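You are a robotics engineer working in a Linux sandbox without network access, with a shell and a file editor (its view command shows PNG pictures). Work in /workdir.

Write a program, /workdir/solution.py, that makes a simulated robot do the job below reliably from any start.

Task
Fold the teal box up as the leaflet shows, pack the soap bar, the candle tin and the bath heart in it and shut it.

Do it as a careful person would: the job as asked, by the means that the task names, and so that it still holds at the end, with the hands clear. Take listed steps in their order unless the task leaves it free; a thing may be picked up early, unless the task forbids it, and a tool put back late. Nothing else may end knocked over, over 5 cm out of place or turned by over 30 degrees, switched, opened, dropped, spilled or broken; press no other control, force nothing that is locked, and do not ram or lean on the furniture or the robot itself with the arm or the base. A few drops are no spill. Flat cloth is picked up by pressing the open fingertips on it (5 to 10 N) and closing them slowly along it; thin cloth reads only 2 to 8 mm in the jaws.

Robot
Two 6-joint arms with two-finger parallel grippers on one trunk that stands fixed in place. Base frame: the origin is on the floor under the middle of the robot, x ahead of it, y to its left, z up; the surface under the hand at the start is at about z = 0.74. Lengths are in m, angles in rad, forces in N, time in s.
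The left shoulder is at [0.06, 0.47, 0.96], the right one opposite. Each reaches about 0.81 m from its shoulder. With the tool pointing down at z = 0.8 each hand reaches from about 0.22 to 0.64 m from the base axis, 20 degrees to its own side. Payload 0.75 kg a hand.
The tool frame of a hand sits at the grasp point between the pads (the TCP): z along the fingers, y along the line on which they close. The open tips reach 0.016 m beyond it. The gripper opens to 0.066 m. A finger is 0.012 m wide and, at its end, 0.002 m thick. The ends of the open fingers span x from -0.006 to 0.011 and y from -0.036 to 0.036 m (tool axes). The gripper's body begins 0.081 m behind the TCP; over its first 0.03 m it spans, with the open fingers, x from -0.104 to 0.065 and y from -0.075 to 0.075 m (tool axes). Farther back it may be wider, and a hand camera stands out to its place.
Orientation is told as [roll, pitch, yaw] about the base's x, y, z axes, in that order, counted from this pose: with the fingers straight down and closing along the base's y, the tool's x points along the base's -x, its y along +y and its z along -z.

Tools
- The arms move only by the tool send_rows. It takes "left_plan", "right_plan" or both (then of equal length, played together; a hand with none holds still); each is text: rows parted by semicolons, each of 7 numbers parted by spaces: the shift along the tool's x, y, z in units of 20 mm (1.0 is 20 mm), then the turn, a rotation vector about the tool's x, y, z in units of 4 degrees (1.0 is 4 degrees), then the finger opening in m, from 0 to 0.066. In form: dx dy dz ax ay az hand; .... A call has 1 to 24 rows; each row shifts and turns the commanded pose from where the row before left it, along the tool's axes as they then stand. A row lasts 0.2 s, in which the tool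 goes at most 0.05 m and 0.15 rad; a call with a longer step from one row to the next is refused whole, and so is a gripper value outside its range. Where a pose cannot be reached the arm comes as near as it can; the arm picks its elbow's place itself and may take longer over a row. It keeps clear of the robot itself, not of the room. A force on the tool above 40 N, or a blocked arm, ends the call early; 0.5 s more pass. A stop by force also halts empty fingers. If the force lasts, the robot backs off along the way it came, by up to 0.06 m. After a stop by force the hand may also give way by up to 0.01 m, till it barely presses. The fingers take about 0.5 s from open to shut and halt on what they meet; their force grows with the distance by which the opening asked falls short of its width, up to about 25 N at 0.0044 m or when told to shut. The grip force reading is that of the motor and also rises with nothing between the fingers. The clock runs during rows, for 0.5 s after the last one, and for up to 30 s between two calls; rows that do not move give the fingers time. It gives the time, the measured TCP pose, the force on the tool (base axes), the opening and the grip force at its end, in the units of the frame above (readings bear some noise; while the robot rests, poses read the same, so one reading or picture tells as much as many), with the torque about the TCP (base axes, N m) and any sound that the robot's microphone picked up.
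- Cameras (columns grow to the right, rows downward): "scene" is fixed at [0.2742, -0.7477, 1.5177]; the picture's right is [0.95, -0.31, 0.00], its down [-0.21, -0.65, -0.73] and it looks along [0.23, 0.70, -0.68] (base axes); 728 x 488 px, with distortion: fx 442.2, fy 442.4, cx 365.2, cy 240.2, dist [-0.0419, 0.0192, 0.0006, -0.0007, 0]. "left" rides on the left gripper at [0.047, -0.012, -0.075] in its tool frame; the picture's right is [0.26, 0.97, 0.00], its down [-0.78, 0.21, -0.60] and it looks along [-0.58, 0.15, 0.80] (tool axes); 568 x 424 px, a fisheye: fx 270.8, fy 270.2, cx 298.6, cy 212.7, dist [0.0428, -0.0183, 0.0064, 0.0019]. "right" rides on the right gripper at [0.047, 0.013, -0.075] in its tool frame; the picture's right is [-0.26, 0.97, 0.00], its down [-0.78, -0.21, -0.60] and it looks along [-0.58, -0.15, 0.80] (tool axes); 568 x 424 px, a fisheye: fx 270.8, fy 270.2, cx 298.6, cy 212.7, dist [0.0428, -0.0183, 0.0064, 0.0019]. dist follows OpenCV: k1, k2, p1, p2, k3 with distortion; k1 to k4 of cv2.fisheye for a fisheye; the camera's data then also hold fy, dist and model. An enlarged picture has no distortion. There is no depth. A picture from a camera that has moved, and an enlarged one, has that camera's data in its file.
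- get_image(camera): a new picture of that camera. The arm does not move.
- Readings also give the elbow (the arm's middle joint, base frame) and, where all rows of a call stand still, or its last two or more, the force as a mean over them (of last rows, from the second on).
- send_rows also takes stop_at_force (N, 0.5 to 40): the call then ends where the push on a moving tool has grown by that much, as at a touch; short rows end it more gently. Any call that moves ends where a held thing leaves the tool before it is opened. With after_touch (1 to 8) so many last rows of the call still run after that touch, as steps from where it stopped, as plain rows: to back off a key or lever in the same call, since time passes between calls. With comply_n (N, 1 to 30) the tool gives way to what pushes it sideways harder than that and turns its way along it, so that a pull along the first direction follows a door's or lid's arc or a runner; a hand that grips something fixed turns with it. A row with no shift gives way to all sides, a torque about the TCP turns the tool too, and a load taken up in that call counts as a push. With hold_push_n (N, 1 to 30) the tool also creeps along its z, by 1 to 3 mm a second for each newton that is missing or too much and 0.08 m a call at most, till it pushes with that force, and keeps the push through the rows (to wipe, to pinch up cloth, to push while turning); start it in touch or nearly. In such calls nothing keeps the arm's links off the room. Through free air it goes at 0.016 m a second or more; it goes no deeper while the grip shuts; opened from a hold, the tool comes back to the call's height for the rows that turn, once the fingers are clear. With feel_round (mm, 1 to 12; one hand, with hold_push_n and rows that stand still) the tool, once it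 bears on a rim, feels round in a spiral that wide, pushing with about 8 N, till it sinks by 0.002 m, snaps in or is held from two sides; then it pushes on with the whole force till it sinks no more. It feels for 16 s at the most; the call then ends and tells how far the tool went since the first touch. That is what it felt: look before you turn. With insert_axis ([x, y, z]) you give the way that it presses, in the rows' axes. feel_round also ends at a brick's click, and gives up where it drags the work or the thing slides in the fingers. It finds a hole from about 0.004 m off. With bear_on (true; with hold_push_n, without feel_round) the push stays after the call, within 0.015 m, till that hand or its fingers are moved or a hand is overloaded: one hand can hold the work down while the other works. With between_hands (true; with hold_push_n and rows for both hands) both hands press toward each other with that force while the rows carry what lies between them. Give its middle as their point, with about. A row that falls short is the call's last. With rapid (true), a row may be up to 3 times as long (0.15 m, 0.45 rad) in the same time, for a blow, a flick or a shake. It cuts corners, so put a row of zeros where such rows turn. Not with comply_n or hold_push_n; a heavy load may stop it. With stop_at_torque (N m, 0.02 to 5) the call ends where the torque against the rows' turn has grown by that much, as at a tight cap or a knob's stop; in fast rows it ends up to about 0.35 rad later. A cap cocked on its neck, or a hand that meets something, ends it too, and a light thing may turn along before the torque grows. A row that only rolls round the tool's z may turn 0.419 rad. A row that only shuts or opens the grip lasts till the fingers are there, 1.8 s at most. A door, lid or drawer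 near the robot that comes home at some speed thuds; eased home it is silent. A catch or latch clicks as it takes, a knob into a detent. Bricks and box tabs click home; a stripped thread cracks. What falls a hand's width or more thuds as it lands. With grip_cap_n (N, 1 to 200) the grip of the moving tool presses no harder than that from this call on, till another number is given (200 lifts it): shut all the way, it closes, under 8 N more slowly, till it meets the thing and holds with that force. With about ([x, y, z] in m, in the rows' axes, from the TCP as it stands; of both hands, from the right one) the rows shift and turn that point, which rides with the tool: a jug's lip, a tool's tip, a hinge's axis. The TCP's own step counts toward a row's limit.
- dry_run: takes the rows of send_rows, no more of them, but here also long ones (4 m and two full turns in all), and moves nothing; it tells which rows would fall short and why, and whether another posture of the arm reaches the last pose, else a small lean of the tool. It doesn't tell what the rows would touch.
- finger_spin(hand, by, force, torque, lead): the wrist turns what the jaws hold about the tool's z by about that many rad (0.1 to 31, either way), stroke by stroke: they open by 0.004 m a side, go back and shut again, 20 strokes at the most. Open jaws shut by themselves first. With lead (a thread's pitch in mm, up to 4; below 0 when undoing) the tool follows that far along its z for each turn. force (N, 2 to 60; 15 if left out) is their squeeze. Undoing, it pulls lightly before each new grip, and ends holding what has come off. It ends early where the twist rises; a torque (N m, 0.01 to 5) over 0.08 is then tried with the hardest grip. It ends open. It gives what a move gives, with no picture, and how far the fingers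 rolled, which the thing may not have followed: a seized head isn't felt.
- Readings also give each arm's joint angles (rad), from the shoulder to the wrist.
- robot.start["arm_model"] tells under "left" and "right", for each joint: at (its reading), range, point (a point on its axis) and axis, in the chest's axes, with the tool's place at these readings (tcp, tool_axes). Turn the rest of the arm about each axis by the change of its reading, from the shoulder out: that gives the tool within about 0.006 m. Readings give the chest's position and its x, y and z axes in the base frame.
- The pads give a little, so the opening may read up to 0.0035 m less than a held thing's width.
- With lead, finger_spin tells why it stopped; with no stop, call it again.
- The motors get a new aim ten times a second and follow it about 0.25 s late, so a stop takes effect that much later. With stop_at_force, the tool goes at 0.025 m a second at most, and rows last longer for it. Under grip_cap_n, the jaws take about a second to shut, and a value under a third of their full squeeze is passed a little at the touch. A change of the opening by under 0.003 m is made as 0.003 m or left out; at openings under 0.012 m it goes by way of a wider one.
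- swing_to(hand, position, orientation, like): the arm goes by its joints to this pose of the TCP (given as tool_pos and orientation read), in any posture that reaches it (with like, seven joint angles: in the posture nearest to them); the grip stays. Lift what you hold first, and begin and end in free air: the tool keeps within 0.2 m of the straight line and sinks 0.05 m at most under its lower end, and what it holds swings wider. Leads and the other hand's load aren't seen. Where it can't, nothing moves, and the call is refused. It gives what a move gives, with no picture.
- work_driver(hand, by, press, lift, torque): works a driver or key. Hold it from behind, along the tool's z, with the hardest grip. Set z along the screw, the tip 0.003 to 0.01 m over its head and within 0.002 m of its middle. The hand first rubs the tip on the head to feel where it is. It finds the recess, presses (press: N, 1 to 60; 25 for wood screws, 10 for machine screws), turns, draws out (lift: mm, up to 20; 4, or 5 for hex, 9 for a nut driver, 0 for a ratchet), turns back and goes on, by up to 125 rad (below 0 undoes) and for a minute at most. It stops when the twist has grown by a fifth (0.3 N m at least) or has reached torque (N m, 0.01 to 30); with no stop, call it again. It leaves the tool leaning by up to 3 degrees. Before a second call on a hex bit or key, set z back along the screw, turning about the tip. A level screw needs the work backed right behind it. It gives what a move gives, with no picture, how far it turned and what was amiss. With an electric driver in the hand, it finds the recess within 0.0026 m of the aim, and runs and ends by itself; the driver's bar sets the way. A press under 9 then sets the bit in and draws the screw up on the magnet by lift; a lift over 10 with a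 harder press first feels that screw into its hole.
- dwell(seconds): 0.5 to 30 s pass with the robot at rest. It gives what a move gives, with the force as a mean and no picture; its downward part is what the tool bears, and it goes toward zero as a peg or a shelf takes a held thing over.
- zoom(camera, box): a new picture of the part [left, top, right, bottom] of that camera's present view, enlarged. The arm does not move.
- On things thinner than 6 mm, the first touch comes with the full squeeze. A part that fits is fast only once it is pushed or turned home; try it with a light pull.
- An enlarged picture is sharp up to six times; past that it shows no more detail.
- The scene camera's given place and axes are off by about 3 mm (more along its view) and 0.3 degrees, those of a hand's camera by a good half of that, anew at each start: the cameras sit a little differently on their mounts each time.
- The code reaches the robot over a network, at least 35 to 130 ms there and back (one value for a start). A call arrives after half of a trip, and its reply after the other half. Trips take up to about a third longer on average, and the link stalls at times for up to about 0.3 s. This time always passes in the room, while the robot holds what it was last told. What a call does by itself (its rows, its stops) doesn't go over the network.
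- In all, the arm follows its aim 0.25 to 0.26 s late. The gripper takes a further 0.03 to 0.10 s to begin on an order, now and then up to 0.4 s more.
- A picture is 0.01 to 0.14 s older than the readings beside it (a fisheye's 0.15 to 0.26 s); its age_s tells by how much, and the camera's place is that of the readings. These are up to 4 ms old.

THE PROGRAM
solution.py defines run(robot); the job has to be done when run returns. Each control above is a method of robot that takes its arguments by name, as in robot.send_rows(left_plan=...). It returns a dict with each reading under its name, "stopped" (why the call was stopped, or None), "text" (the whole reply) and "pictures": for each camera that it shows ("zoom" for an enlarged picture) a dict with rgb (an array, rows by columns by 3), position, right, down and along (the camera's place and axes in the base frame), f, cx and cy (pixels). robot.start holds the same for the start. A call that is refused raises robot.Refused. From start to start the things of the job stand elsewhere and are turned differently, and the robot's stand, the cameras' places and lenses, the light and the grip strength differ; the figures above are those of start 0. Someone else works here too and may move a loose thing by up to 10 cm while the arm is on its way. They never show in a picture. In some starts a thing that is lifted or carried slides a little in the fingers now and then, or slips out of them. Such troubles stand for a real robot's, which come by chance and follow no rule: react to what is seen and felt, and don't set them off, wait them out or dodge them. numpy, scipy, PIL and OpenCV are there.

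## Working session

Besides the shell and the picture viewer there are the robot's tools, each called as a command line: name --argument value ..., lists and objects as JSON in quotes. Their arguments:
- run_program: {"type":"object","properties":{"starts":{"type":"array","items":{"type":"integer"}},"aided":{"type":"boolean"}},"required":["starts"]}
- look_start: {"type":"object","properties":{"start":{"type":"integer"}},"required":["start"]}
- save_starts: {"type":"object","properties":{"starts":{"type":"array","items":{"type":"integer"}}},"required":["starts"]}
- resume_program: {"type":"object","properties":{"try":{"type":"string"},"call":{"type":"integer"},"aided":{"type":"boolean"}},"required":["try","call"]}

Start 0 reads:
time: 0.0
left_tool_pos: [0.3688, 0.1964, 1.0221]
left_orientation: [0.016, 0.015, -0.004]
left_contact_force: [-1.1, -0.3, -0.2]
left_ft_torque: [0.0, 0.01, 0.0]
left_gripper_width: 0.0661
left_gripper_force: 0.0
left_joint angles: [0.726, 0.199, 0.0, 1.44, 0.0, 1.525, 0.721]
left_elbow: [0.1481, 0.3919, 1.2419]
right_tool_pos: [0.2851, -0.0431, 1.0637]
right_orientation: [-0.019, 0.012, 0.009]
right_contact_force: [-1.0, -1.5, -0.9]
right_ft_torque: [-0.01, 0.0, 0.03]
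right_gripper_width: 0.0661
right_gripper_force: 0.2
right_joint angles: [1.086, 0.494, 0.0, 0.848, 0.002, 1.822, 1.077]
right_elbow: [0.151, -0.2981, 1.1961]
chest position: [0.0001, 0.0002, 0.96]
chest axes: [[1.0, 0.0, 0.0], [0.0, 1.0, 0.0], [0.0, 0.0, 1.0]]
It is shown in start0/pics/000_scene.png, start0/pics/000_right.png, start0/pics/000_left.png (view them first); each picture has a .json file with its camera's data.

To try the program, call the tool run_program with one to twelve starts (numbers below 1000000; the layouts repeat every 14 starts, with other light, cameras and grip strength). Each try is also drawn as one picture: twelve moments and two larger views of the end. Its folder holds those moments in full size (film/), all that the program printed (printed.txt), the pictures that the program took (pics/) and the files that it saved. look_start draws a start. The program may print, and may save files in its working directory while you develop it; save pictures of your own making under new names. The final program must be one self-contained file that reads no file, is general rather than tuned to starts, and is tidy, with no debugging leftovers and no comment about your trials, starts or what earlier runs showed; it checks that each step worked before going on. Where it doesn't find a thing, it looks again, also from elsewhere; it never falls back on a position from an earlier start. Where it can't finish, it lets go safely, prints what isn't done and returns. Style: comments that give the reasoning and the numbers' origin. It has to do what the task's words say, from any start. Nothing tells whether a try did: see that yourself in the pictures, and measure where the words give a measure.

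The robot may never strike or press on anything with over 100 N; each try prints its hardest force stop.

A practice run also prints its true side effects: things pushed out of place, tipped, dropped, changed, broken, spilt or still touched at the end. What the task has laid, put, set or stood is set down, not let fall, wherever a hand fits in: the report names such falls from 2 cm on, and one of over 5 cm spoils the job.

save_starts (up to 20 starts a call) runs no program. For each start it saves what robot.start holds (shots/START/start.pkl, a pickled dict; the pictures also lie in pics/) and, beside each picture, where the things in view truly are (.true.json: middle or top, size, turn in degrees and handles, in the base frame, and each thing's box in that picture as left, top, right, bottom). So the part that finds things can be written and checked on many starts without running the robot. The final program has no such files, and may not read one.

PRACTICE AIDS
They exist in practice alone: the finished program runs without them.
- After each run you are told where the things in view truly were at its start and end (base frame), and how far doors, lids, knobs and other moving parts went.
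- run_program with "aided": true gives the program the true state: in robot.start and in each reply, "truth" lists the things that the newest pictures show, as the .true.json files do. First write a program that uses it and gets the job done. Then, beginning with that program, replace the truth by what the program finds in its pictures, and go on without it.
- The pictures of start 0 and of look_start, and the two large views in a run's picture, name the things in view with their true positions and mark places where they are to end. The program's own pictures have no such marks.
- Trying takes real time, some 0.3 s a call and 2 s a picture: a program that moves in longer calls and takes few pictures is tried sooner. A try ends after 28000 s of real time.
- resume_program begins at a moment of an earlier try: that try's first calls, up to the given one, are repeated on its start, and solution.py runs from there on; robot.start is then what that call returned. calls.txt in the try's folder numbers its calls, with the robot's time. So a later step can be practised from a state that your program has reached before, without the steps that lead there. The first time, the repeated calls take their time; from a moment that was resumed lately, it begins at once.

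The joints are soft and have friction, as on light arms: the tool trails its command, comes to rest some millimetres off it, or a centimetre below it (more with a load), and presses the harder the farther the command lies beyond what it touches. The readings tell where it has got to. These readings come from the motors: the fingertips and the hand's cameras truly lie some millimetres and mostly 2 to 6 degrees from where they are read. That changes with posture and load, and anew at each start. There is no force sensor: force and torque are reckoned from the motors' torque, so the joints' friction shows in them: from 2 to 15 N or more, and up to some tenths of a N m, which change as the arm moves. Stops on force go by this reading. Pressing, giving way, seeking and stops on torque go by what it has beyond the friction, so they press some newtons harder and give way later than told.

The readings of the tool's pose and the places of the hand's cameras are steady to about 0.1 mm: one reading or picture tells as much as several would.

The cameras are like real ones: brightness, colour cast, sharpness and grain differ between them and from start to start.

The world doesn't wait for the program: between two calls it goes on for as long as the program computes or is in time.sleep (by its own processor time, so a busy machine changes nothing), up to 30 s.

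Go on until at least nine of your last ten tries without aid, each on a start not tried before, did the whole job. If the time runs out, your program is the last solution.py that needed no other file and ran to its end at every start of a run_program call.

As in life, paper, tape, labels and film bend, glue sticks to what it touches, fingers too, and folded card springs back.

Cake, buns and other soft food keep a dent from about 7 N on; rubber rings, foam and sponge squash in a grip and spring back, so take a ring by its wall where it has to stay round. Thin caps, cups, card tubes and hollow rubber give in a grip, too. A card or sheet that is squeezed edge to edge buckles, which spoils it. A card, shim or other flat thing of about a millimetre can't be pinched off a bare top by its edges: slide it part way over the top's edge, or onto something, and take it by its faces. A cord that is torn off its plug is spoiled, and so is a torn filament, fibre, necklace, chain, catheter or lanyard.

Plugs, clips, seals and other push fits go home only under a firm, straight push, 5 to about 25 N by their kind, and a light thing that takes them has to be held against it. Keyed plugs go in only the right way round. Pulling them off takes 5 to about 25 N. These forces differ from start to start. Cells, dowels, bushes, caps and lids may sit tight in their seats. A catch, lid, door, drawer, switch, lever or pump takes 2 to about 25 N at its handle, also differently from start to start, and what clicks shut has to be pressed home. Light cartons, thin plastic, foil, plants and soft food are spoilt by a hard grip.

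```bash
cd /workdir; ls -laR . | head -50; cat start0/pics/*.json; nproc; free -g; python3 -c "import cv2, numpy, scipy; print(cv2.__version__, numpy.__version__, scipy.__version__)"
```

```text
.:
total 16
drwxr-xr-x  4 agent agent 4096 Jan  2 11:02 .
drwxr-xr-x 22 root  root  4096 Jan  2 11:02 ..
drwxr-xr-x  2 agent agent 4096 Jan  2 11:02 pics
drwxr-xr-x  3 agent agent 4096 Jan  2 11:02 start0

./pics:
total 8
drwxr-xr-x 2 agent agent 4096 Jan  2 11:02 .
drwxr-xr-x 4 agent agent 4096 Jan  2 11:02 ..

./start0:
total 12
drwxr-xr-x 3 agent agent 4096 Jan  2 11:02 .
drwxr-xr-x 4 agent agent 4096 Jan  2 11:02 ..
drwxr-xr-x 2 agent agent 4096 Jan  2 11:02 pics

./start0/pics:
total 1088
drwxr-xr-x 2 agent agent   4096 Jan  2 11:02 .
drwxr-xr-x 3 agent agent   4096 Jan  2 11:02 ..
-rw-r--r-- 1 agent agent    271 Jan  1  1970 000_left.json
-rw-r--r-- 1 agent agent 350460 Jan  1  1970 000_left.png
-rw-r--r-- 1 agent agent    275 Jan  1  1970 000_right.json
-rw-r--r-- 1 agent agent 328681 Jan  1  1970 000_right.png
-rw-r--r-- 1 agent agent    278 Jan  1  1970 000_scene.json
-rw-r--r-- 1 agent agent 406481 Jan  1  1970 000_scene.png
{"position": [0.323, 0.1834, 1.0982], "right": [-0.2525, 0.9675, 0.0176], "down": [0.7865, 0.1946, 0.5862], "along": [0.5636, 0.1618, -0.81], "f": 270.8, "cx": 298.6, "cy": 212.7, "fy": 270.2, "dist": [0.0428, -0.0183, 0.0064, 0.0019], "model": "fisheye", "age_s": 0.259}{"position": [0.238, -0.0285, 1.1399], "right": [0.2476, 0.9686, -0.0239], "down": [0.7851, -0.1861, 0.5907], "along": [0.5677, -0.165, -0.8065], "f": 270.8, "cx": 298.6, "cy": 212.7, "fy": 270.2, "dist": [0.0428, -0.0183, 0.0064, 0.0019], "model": "fisheye", "age_s": 0.227}{"position": [0.2742, -0.7477, 1.5177], "right": [0.9494, -0.3141, 0.0], "down": [-0.2134, -0.6453, -0.7335],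 "along": [0.2304, 0.6964, -0.6796], "f": 442.2, "cx": 365.2, "cy": 240.2, "fy": 442.4, "dist": [-0.0419, 0.0192, 0.0006, -0.0007, 0], "model": "radial", "age_s": 0.062}2
               total        used        free      shared  buff/cache   available
Mem:               3           0           3           0           0           3
Swap:              0           0           0
4.12.0 2.3.5 1.16.1
```

View /workdir/start0/pics/000_scene.png

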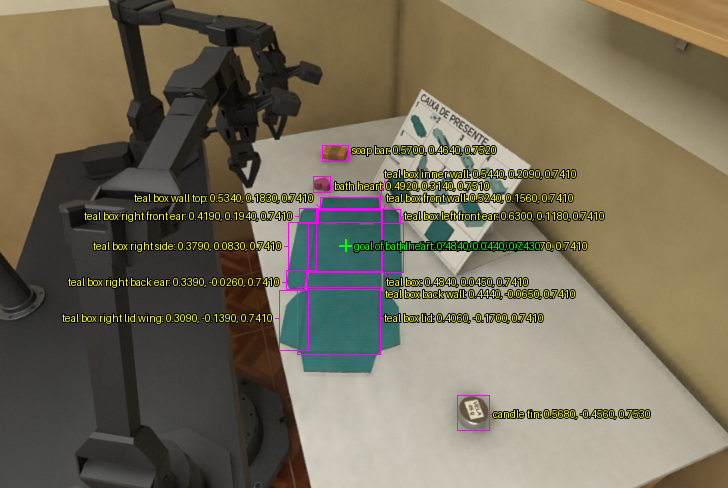

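View /workdir/start0/pics/000_right.png

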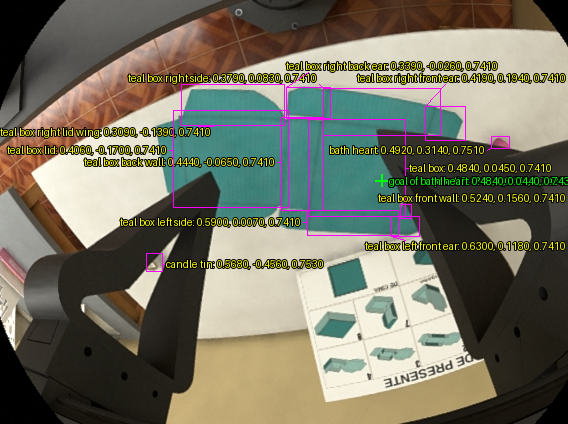

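View /workdir/start0/pics/000_left.png

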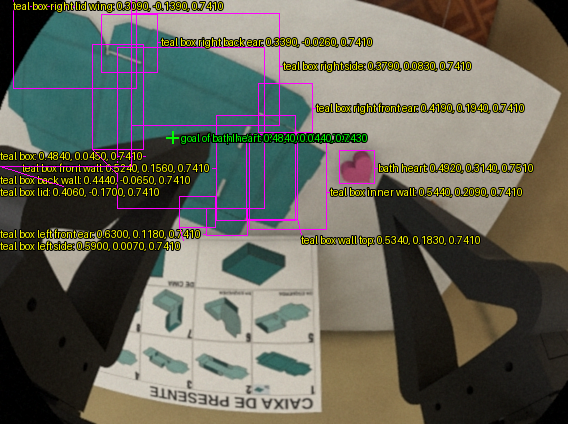

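save_starts --starts '[0,1,2,3,4,5,6,7,8,9,10,11,12,13]'

```text
shots/0: start.pkl, pics/000_scene.true.json, pics/000_right.true.json, pics/000_left.true.json
shots/1: start.pkl, pics/000_scene.true.json, pics/000_right.true.json, pics/000_left.true.json
shots/2: start.pkl, pics/000_scene.true.json, pics/000_right.true.json, pics/000_left.true.json
shots/3: start.pkl, pics/000_scene.true.json, pics/000_right.true.json, pics/000_left.true.json
shots/4: start.pkl, pics/000_scene.true.json, pics/000_right.true.json, pics/000_left.true.json
shots/5: start.pkl, pics/000_scene.true.json, pics/000_right.true.json, pics/000_left.true.json
shots/6: start.pkl, pics/000_scene.true.json, pics/000_right.true.json, pics/000_left.true.json
shots/7: start.pkl, pics/000_scene.true.json, pics/000_right.true.json, pics/000_left.true.json
shots/8: start.pkl, pics/000_scene.true.json, pics/000_right.true.json, pics/000_left.true.json
shots/9: start.pkl, pics/000_scene.true.json, pics/000_right.true.json, pics/000_left.true.json
shots/10: start.pkl, pics/000_scene.true.json, pics/000_right.true.json, pics/000_left.true.json
shots/11: start.pkl, pics/000_scene.true.json, pics/000_right.true.json, pics/000_left.true.json
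shots/12: start.pkl, pics/000_scene.true.json, pics/000_right.true.json, pics/000_left.true.json
shots/13: start.pkl, pics/000_scene.true.json, pics/000_right.true.json, pics/000_left.true.json
```

```bash
cd /workdir; ls shots/0 shots/0/pics; cat shots/0/pics/000_scene.true.json; echo; python3 -c "
import pickle
s=pickle.load(open('shots/0/start.pkl','rb'))
for k,v in s.items():
    if k=='pictures':
        for c,p in v.items(): print(c,{a:(b if a!='rgb' else b.shape) for a,b in p.items()})
    else: print(k,':',v)
"
```

```text
shots/0:
pics
start.pkl

shots/0/pics:
000_left.json
000_left.png
000_left.true.json
000_right.json
000_right.png
000_right.true.json
000_scene.json
000_scene.png
000_scene.true.json
{"time_s": 0.0, "things": [{"name": "teal box", "centre": [0.484, 0.045, 0.741], "size": [0.173, 0.183, 0.003], "yaw": 160.0, "tilt": 0, "foot_top_z": [0.74, 0.743], "box": [308, 222, 382, 272]}, {"name": "soap bar", "centre": [0.57, 0.464, 0.752], "size": [0.075, 0.05, 0.024], "yaw": -30.0, "tilt": 0, "foot_top_z": [0.74, 0.764], "box": [322, 145, 348, 161]}, {"name": "teal box inside", "top": [0.484, 0.044, 0.743], "size": [0.146, 0.146], "yaw": 160.0}, {"name": "candle tin", "centre": [0.568, -0.456, 0.753], "size": [0.052, 0.052, 0.027], "yaw": -98.0, "tilt": 0, "foot_top_z": [0.74, 0.767], "box": [457, 395, 489, 430]}, {"name": "bath heart", "centre": [0.492, 0.314, 0.751], "size": [0.05, 0.045, 0.022], "yaw": 144.0, "tilt": 0, "foot_top_z": [0.74, 0.762], "box": [313, 176, 330, 192]}, {"name": "teal box right front ear", "centre": [0.419, 0.194, 0.741], "handles": [[0.431, 0.214, 0.741]], "moves": "turns", "axis": [0.94, -0.34, 0.0], "pivot": [0.408, 0.167, 0.741], "now": -0.0, "shut_open": [90.0, 0.0], "box": [299, 208, 318, 223]}, {"name": "teal box right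 side", "centre": [0.379, 0.083, 0.741], "moves": "turns", "axis": [0.34, 0.94, 0.0], "pivot": [0.403, 0.075, 0.741], "now": 0.0, "shut_open": [90.0, 0.0], "box": [288, 222, 316, 270]}, {"name": "teal box front wall", "centre": [0.524, 0.156, 0.741], "moves": "turns", "axis": [0.94, -0.34, 0.0], "pivot": [0.516, 0.131, 0.741], "now": -0.0, "shut_open": [90.0, 0.0], "box": [316, 209, 382, 222]}, {"name": "teal box wall top", "centre": [0.534, 0.183, 0.741], "moves": "turns", "axis": [0.94, -0.34, 0.0], "pivot": [0.533, 0.179, 0.741], "now": -0.0, "shut_open": [90.0, 0.0], "box": [320, 208, 380, 210]}, {"name": "teal box right back ear", "centre": [0.339, -0.026, 0.741], "handles": [[0.336, -0.048, 0.741]], "moves": "turns", "axis": [-0.94, 0.34, 0.0], "pivot": [0.348, 0.001, 0.741], "now": 0.0, "shut_open": [90.0, 0.0], "box": [286, 270, 307, 289]}, {"name": "teal box inner wall", "centre": [0.544, 0.209, 0.741], "handles": [[0.55, 0.226, 0.741]], "moves": "turns", "axis": [0.94, -0.34, 0.0], "pivot": [0.535, 0.186, 0.741], "now": 0.0, "shut_open": [90.0, 0.0], "box": [320, 197, 380, 208]}, {"name": "teal box right lid wing", "centre": [0.309, -0.139, 0.741], "handles": [[0.291, -0.145, 0.741]], "moves": "turns", "axis": [0.34, 0.94, 0.0], "pivot": [0.329, -0.142, 0.741], "now": 0.0, "shut_open": [90.0, 0.0], "box": [279, 290, 308, 350]}, {"name": "teal box back wall", "centre": [0.444, -0.065, 0.741], "moves": "turns", "axis": [-0.94, 0.34, 0.0], "pivot": [0.453, -0.041, 0.741], "now": -0.0, "shut_open": [90.0, 0.0], "box": [306, 271, 381, 289]}, {"name": "teal box lid", "centre": [0.406, -0.17, 0.741], "moves": "turns", "axis": [-0.94, 0.34, 0.0], "pivot": [0.436, -0.089, 0.741], "now": 0.0, "shut_open": [90.0, 0.0], "box": [297, 287, 380, 354]}, {"name": "teal box left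 front ear", "centre": [0.63, 0.118, 0.741], "handles": [[0.628, 0.142, 0.741]], "moves": "turns", "axis": [0.94, -0.34, 0.0], "pivot": [0.62, 0.09, 0.741], "now": -0.0, "shut_open": [90.0, 0.0], "box": [382, 209, 400, 223]}, {"name": "teal box left side", "centre": [0.59, 0.007, 0.741], "moves": "turns", "axis": [-0.34, -0.94, 0.0], "pivot": [0.566, 0.016, 0.741], "now": 0.0, "shut_open": [90.0, 0.0], "box": [381, 223, 403, 272]}]}
stopped : None
text : time: 0.0
left_tool_pos: [0.3688, 0.1964, 1.0221]
left_orientation: [0.016, 0.015, -0.004]
left_contact_force: [-1.1, -0.3, -0.2]
left_ft_torque: [0.0, 0.01, 0.0]
left_gripper_width: 0.0661
left_gripper_force: 0.0
left_joint angles: [0.726, 0.199, 0.0, 1.44, 0.0, 1.525, 0.721]
left_elbow: [0.1481, 0.3919, 1.2419]
right_tool_pos: [0.2851, -0.0431, 1.0637]
right_orientation: [-0.019, 0.012, 0.009]
right_contact_force: [-1.0, -1.5, -0.9]
right_ft_torque: [-0.01, 0.0, 0.03]
right_gripper_width: 0.0661
right_gripper_force: 0.2
right_joint angles: [1.086, 0.494, 0.0, 0.848, 0.002, 1.822, 1.077]
right_elbow: [0.151, -0.2981, 1.1961]
chest position: [0.0001, 0.0002, 0.96]
chest axes: [[1.0, 0.0, 0.0], [0.0, 1.0, 0.0], [0.0, 0.0, 1.0]]
time : 0.0
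left_tool_pos : [0.3688, 0.1964, 1.0221]
left_orientation : [0.016, 0.015, -0.004]
left_contact_force : [-1.1, -0.3, -0.2]
left_ft_torque : [0.0, 0.01, 0.0]
left_gripper_width : 0.0661
left_gripper_force : 0.0
left_joint angles : [0.726, 0.199, 0.0, 1.44, 0.0, 1.525, 0.721]
left_elbow : [0.1481, 0.3919, 1.2419]
right_tool_pos : [0.2851, -0.0431, 1.0637]
right_orientation : [-0.019, 0.012, 0.009]
right_contact_force : [-1.0, -1.5, -0.9]
right_ft_torque : [-0.01, 0.0, 0.03]
right_gripper_width : 0.0661
right_gripper_force : 0.2
right_joint angles : [1.086, 0.494, 0.0, 0.848, 0.002, 1.822, 1.077]
right_elbow : [0.151, -0.2981, 1.1961]
chest position : [0.0001, 0.0002, 0.96]
chest axes : [[1.0, 0.0, 0.0], [0.0, 1.0, 0.0], [0.0, 0.0, 1.0]]
scene {'position': array([ 0.2742, -0.7477,  1.5177]), 'right': array([ 0.9494, -0.3141,  0.    ]), 'down': array([-0.2134, -0.6453, -0.7335]), 'along': array([ 0.2304,  0.6964, -0.6796]), 'f': 442.2, 'cx': 365.2, 'cy': 240.2, 'fy': 442.4, 'dist': array([-0.0419,  0.0192,  0.0006, -0.0007,  0.    ]), 'model': 'radial', 'age_s': 0.062, 'rgb': (488, 728, 3)}
right {'position': array([ 0.238 , -0.0285,  1.1399]), 'right': array([ 0.2476,  0.9686, -0.0239]), 'down': array([ 0.7851, -0.1861,  0.5907]), 'along': array([ 0.5677, -0.165 , -0.8065]), 'f': 270.8, 'cx': 298.6, 'cy': 212.7, 'fy': 270.2, 'dist': array([ 0.0428, -0.0183,  0.0064,  0.0019]), 'model': 'fisheye', 'age_s': 0.227, 'rgb': (424, 568, 3)}
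left {'position': array([0.323 , 0.1834, 1.0982]), 'right': array([-0.2525,  0.9675,  0.0176]), 'down': array([0.7865, 0.1946, 0.5862]), 'along': array([ 0.5636,  0.1618, -0.81  ]), 'f': 270.8, 'cx': 298.6, 'cy': 212.7, 'fy': 270.2, 'dist': array([ 0.0428, -0.0183,  0.0064,  0.0019]), 'model': 'fisheye', 'age_s': 0.259, 'rgb': (424, 568, 3)}
arm_model : {'left': {'at': [0.72553, 0.19949, 0.0, 1.43972, 0.0, 1.52489, 0.72065], 'range': [[-3.05433, 3.05433], [-1.81514, 1.22173], [0.0, 0.0], [0.03491, 3.10669], [-3.05433, 3.05433], [-1.8326, 2.19911], [-3.05433, 3.05433]], 'point': [[0.06, 0.47, -0.0481], [0.06, 0.47, 0.0], [0.06, 0.47, 0.0], [0.1482, 0.3918, 0.2822], [0.2975, 0.2594, 0.2685], [0.3721, 0.1932, 0.2617], [0.3703, 0.1948, 0.157]], 'axis': [[0.0, 0.0, -1.0], [0.6635, 0.7482, 0.0], [0.0, 0.0, 0.0], [0.6635, 0.7482, 0.0], [-0.7464, 0.6619, 0.0685], [0.6635, 0.7482, 0.0001], [0.0169, -0.0151, 0.9997]], 'slides': [False, False, False, False, False, False, False], 'tcp': [0.3688, 0.1963, 0.062], 'tool_axes': [[-0.9999, 0.0039, 0.0162], [0.0041, 0.9999, 0.015], [-0.0161, 0.0151, -0.9998]]}, 'right': {'at': [1.08525, 0.49463, 0.0, 0.8484, 0.00209, 1.82195, 1.07669], 'range': [[-3.05433, 3.05433], [-1.81514, 1.22173], [0.0, 0.0], [0.03491, 3.10669], [-3.05433, 3.05433], [-1.8326, 2.19911], [-3.05433, 3.05433]], 'point': [[0.06, -0.47, -0.048], [0.06, -0.47, 0.0], [0.06, -0.47, 0.0], [0.1509, -0.2977, 0.2358], [0.2419, -0.1254, 0.2809], [0.2873, -0.0392, 0.3035], [0.286, -0.0413, 0.1987]], 'axis': [[0.0, 0.0, 1.0], [-0.8844, 0.4667, 0.0], [0.0, 0.0, 0.0], [-0.8844, 0.4667, 0.0], [0.4547, 0.8616, 0.2257], [-0.8846, 0.4663, 0.002], [-0.0128, -0.0199, -0.9997]], 'slides': [False, False, False, False, False, False, False], 'tcp': [0.2849, -0.0432, 0.1038], 'tool_axes': [[-0.9999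, -0.008, 0.0122], [-0.0083, 0.9998, -0.0198], [-0.012, -0.0199, -0.9997]]}}
```

```bash
cd /workdir; python3 -c "
from PIL import Image
ims=[Image.open(f'shots/{i}/pics/000_scene.png') for i in range(14)]
for n,(a,b) in enumerate([(0,6),(6,12),(12,14)]):
    W=Image.new('RGB',(728*2,488*3))
    for j,im in enumerate(ims[a:b]): W.paste(im,((j%2)*728,(j//2)*488))
    W.save(f'pics/m{n}.png')
"
```

```text
(no output)
```

View /workdir/pics/m0.png

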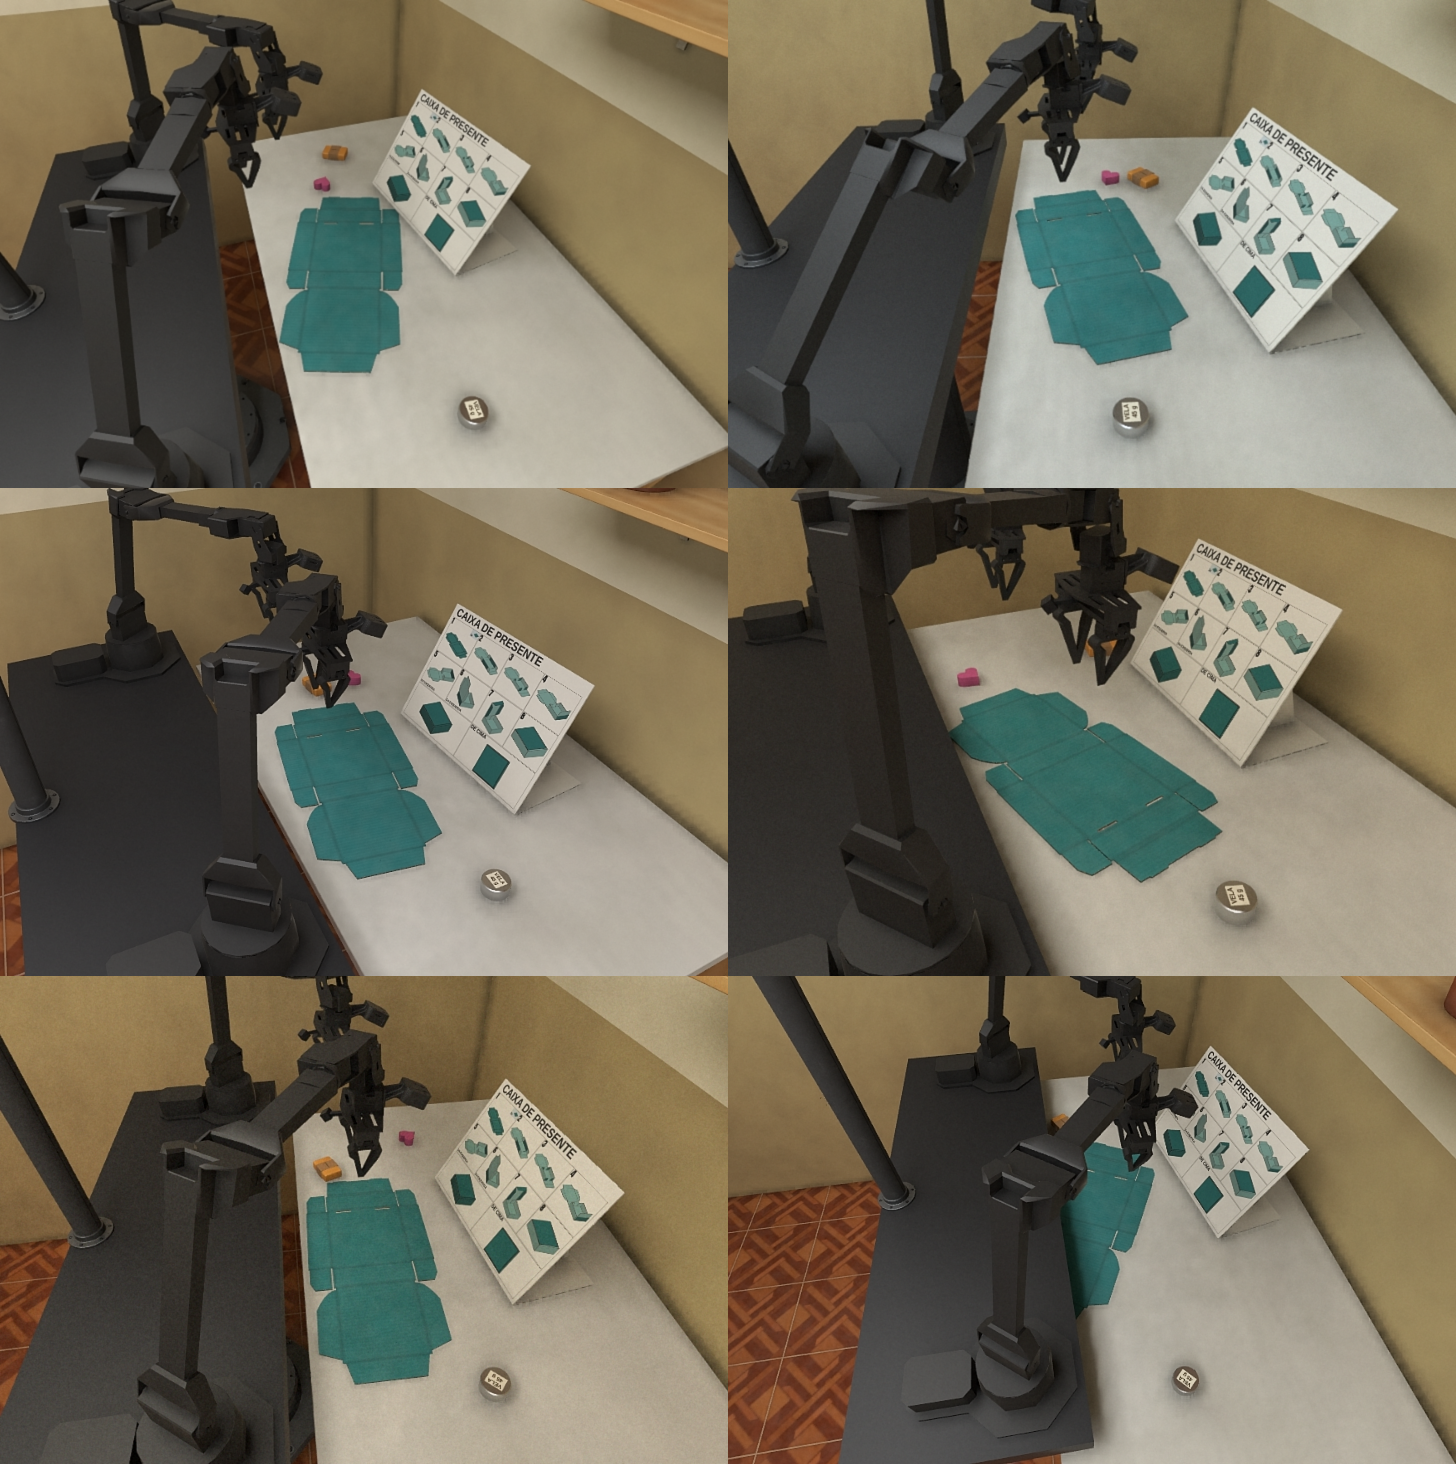

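View /workdir/pics/m1.png

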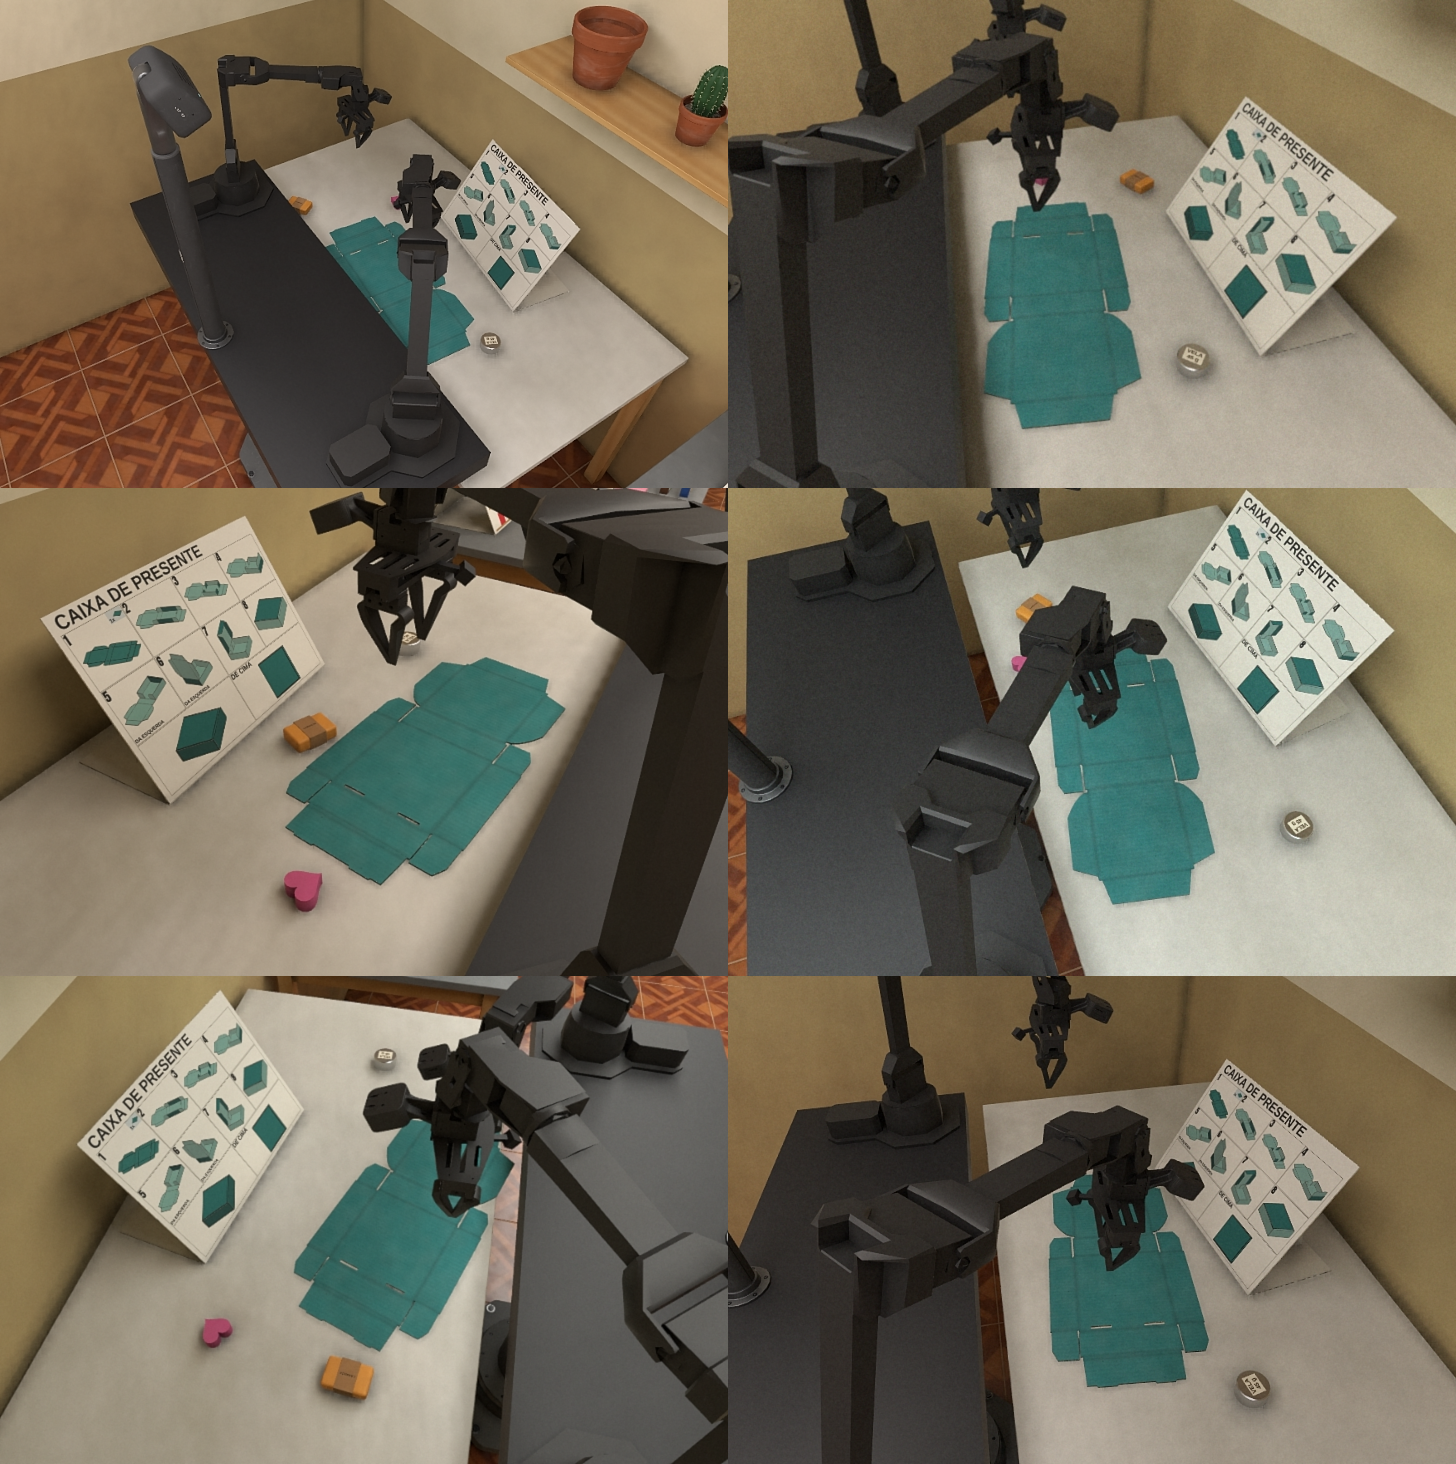

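View /workdir/pics/m2.png

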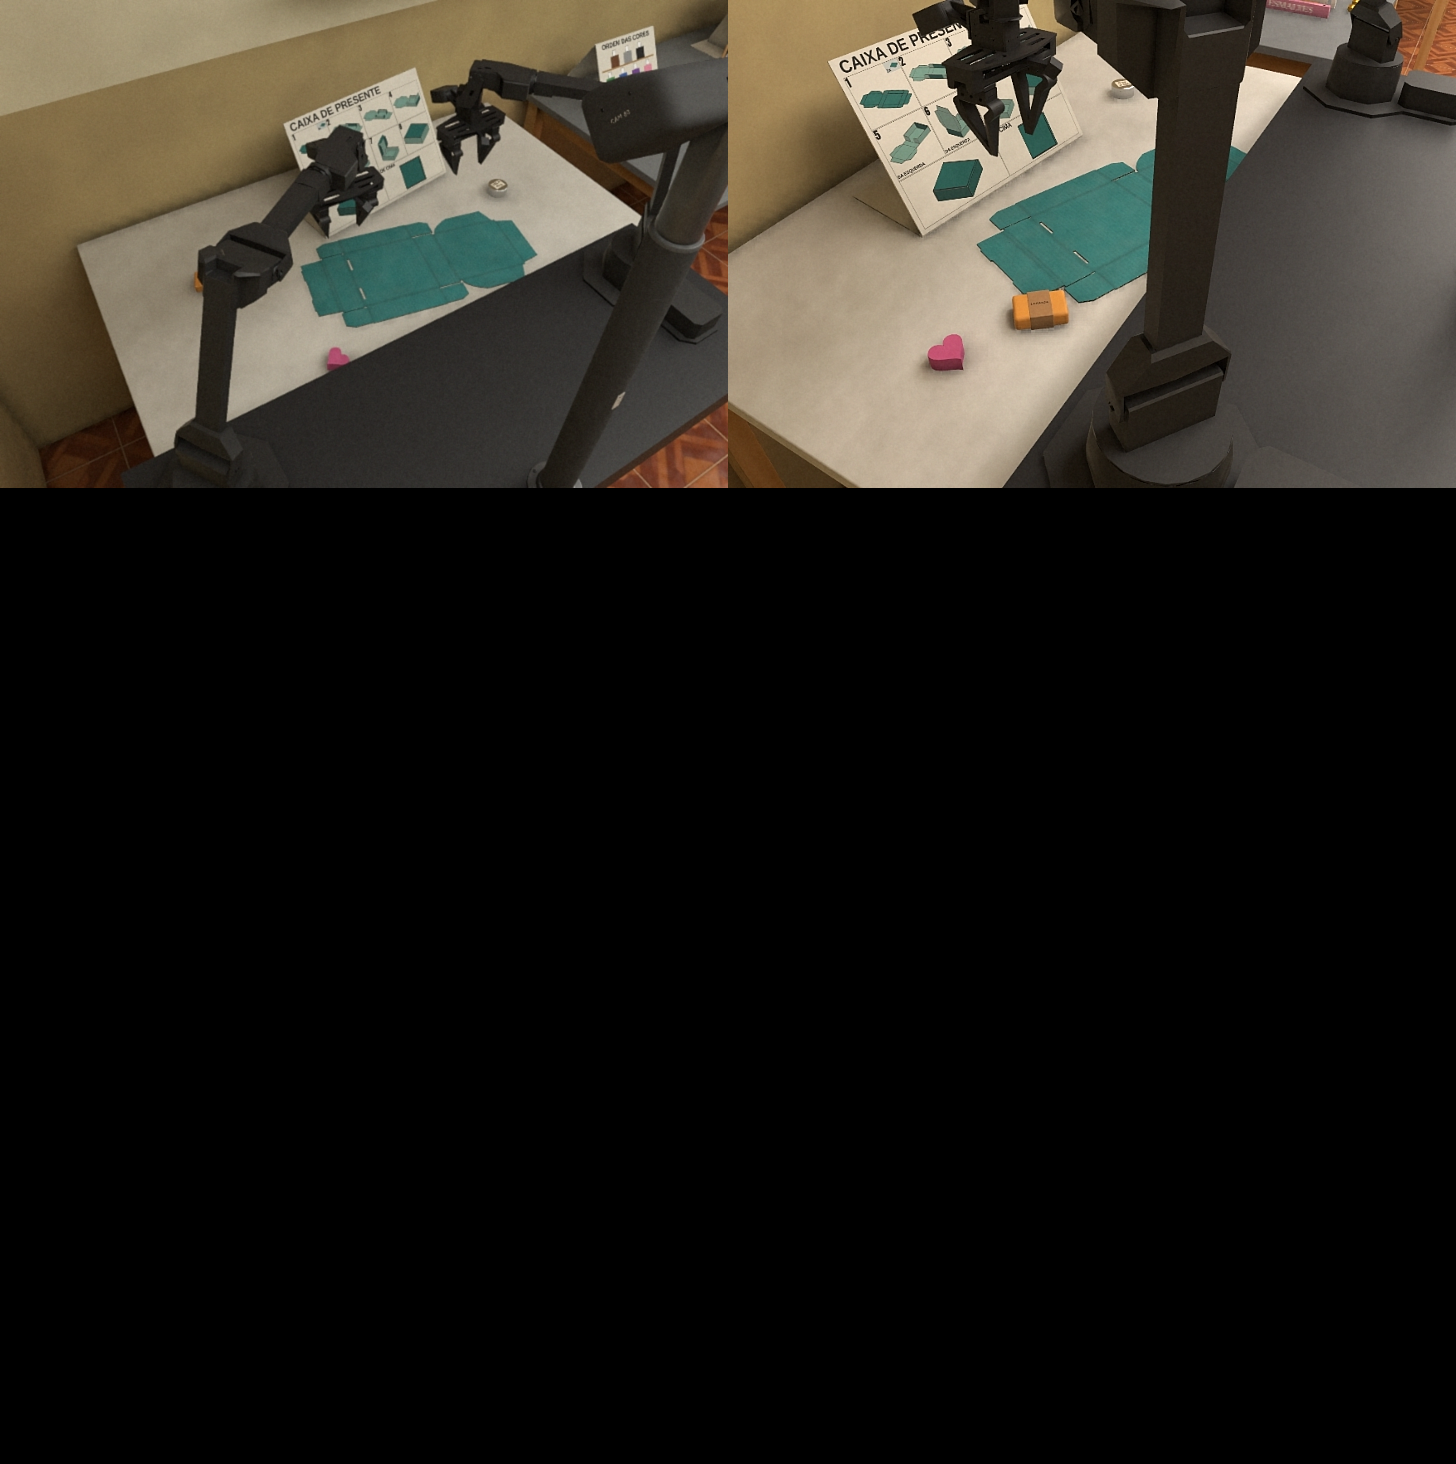

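```bash
cd /workdir; python3 -c "
import json
for i in range(14):
    T={}
    for c in ['scene','left','right']:
        for t in json.load(open(f'shots/{i}/pics/000_{c}.true.json'))['things']: T[t['name']]=t
    print(i,[ (n,T[n].get('centre'),T[n].get('size'),T[n].get('yaw')) for n in T if 'moves' not in T[n] and n!='teal box inside'], T['teal box inside']['size'])
    if i<2: print(list(T))
"
```

```text
0 [('teal box', [0.484, 0.045, 0.741], [0.173, 0.183, 0.003], 160.0), ('soap bar', [0.57, 0.464, 0.752], [0.075, 0.05, 0.024], -30.0), ('candle tin', [0.568, -0.456, 0.753], [0.052, 0.052, 0.027], -98.0), ('bath heart', [0.492, 0.314, 0.751], [0.05, 0.045, 0.022], 144.0)] [0.146, 0.146]
['teal box', 'soap bar', 'teal box inside', 'candle tin', 'bath heart', 'teal box right front ear', 'teal box right side', 'teal box front wall', 'teal box wall top', 'teal box right back ear', 'teal box inner wall', 'teal box right lid wing', 'teal box back wall', 'teal box lid', 'teal box left front ear', 'teal box left side']
1 [('teal box', [0.387, 0.162, 0.741], [0.173, 0.183, 0.003], -168.0), ('soap bar', [0.552, 0.415, 0.752], [0.075, 0.05, 0.024], 126.0), ('candle tin', [0.442, -0.313, 0.753], [0.052, 0.052, 0.027], 90.0), ('bath heart', [0.461, 0.416, 0.751], [0.05, 0.045, 0.022], -27.0)] [0.146, 0.146]
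['teal box', 'soap bar', 'teal box inside', 'candle tin', 'bath heart', 'teal box inner wall', 'teal box wall top', 'teal box front wall', 'teal box left front ear', 'teal box right back ear', 'teal box back wall', 'teal box right lid wing', 'teal box lid', 'teal box right front ear', 'teal box right side', 'teal box left side']
2 [('teal box', [0.418, -0.001, 0.741], [0.173, 0.183, 0.003], 170.0), ('soap bar', [0.474, 0.287, 0.752], [0.075, 0.05, 0.024], -82.0), ('candle tin', [0.499, -0.472, 0.753], [0.052, 0.052, 0.027], -91.0), ('bath heart', [0.566, 0.275, 0.751], [0.05, 0.045, 0.022], -69.0)] [0.146, 0.146]
3 [('teal box', [0.386, -0.167, 0.741], [0.173, 0.183, 0.003], 14.0), ('soap bar', [0.598, 0.287, 0.752], [0.075, 0.05, 0.024], -10.0), ('candle tin', [0.446, -0.468, 0.753], [0.052, 0.052, 0.027], 71.0), ('bath heart', [0.282, 0.26, 0.751], [0.05, 0.045, 0.022], 35.0)] [0.146, 0.146]
4 [('teal box', [0.368, -0.004, 0.741], [0.173, 0.183, 0.003], 178.0), ('soap bar', [0.3, 0.245, 0.752], [0.075, 0.05, 0.024], 112.0), ('candle tin', [0.528, -0.404, 0.753], [0.052, 0.052, 0.027], 135.0), ('bath heart', [0.546, 0.358, 0.751], [0.05, 0.045, 0.022], 119.0)] [0.146, 0.146]
5 [('teal box', [0.282, 0.0, 0.741], [0.173, 0.183, 0.003], 153.0), ('soap bar', [0.232, 0.289, 0.752], [0.075, 0.05, 0.024], -63.0), ('candle tin', [0.378, -0.512, 0.753], [0.052, 0.052, 0.027], 132.0), ('bath heart', [0.402, 0.317, 0.751], [0.05, 0.045, 0.022], 137.0), ('leaflet', [0.62, 0.036, 0.873], [0.42, 0.193, 0.265], -80.0)] [0.146, 0.146]
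6 [('teal box', [0.327, 0.05, 0.741], [0.173, 0.183, 0.003], 176.0), ('soap bar', [0.234, 0.406, 0.752], [0.075, 0.05, 0.024], -56.0), ('candle tin', [0.408, -0.341, 0.753], [0.052, 0.052, 0.027], 153.0), ('bath heart', [0.516, 0.257, 0.751], [0.05, 0.045, 0.022], -151.0)] [0.146, 0.146]
7 [('teal box', [0.377, 0.031, 0.741], [0.173, 0.183, 0.003], 171.0), ('soap bar', [0.629, 0.256, 0.752], [0.075, 0.05, 0.024], -62.0), ('candle tin', [0.544, -0.276, 0.753], [0.052, 0.052, 0.027], -43.0), ('bath heart', [0.403, 0.335, 0.751], [0.05, 0.045, 0.022], -8.0)] [0.146, 0.146]
8 [('teal box', [0.389, 0.11, 0.741], [0.173, 0.183, 0.003], 174.0), ('soap bar', [0.572, 0.12, 0.752], [0.075, 0.05, 0.024], -113.0), ('candle tin', [0.564, -0.203, 0.753], [0.052, 0.052, 0.027], 83.0), ('bath heart', [0.403, 0.371, 0.751], [0.05, 0.045, 0.022], -23.0)] [0.146, 0.146]
9 [('teal box', [0.431, -0.029, 0.741], [0.173, 0.183, 0.003], 168.0), ('soap bar', [0.351, 0.316, 0.752], [0.075, 0.05, 0.024], 31.0), ('candle tin', [0.647, -0.351, 0.753], [0.052, 0.052, 0.027], -170.0), ('bath heart', [0.288, 0.165, 0.751], [0.05, 0.045, 0.022], 108.0)] [0.146, 0.146]
10 [('teal box', [0.394, 0.065, 0.741], [0.173, 0.183, 0.003], 162.0), ('soap bar', [0.419, 0.335, 0.752], [0.075, 0.05, 0.024], -4.0), ('candle tin', [0.508, -0.422, 0.753], [0.052, 0.052, 0.027], 4.0), ('bath heart', [0.655, 0.305, 0.751], [0.05, 0.045, 0.022], 59.0)] [0.146, 0.146]
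11 [('teal box', [0.44, -0.056, 0.741], [0.173, 0.183, 0.003], -7.0), ('soap bar', [0.328, 0.366, 0.752], [0.075, 0.05, 0.024], -107.0), ('candle tin', [0.587, -0.309, 0.753], [0.052, 0.052, 0.027], 100.0), ('bath heart', [0.482, 0.382, 0.751], [0.05, 0.045, 0.022], 118.0)] [0.146, 0.146]
12 [('teal box', [0.411, -0.077, 0.741], [0.173, 0.183, 0.003], 168.0), ('soap bar', [0.59, 0.301, 0.752], [0.075, 0.05, 0.024], -109.0), ('candle tin', [0.51, -0.482, 0.753], [0.052, 0.052, 0.027], -84.0), ('bath heart', [0.245, 0.162, 0.751], [0.05, 0.045, 0.022], -169.0)] [0.146, 0.146]
13 [('teal box', [0.351, 0.048, 0.741], [0.173, 0.183, 0.003], 158.0), ('soap bar', [0.324, 0.281, 0.752], [0.075, 0.05, 0.024], -140.0), ('candle tin', [0.549, -0.397, 0.753], [0.052, 0.052, 0.027], 53.0), ('bath heart', [0.379, 0.409, 0.751], [0.05, 0.045, 0.022], -101.0)] [0.146, 0.146]
```

```bash
cd /workdir; cat > solution.py <<'EOF'
import numpy as np
from PIL import Image
def run(robot):
    for i,b in enumerate([[30,20,340,320],[50,90,190,200],[140,40,280,150],[90,160,230,270],[190,80,330,200],[270,150,580,410],[270,260,450,410],[380,200,560,330],[400,150,580,280]]):
        r=robot.zoom(camera='scene',box=b)
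        p=r['pictures']['zoom']
        print({k:(v if k!='rgb' else v.shape) for k,v in p.items()})
        Image.fromarray(p['rgb']).save(f'z{i}.png')
    print(r['text'])
    print(robot.start.get('truth'))
    print(dir(robot))
EOF
```

```text
(no output)
```

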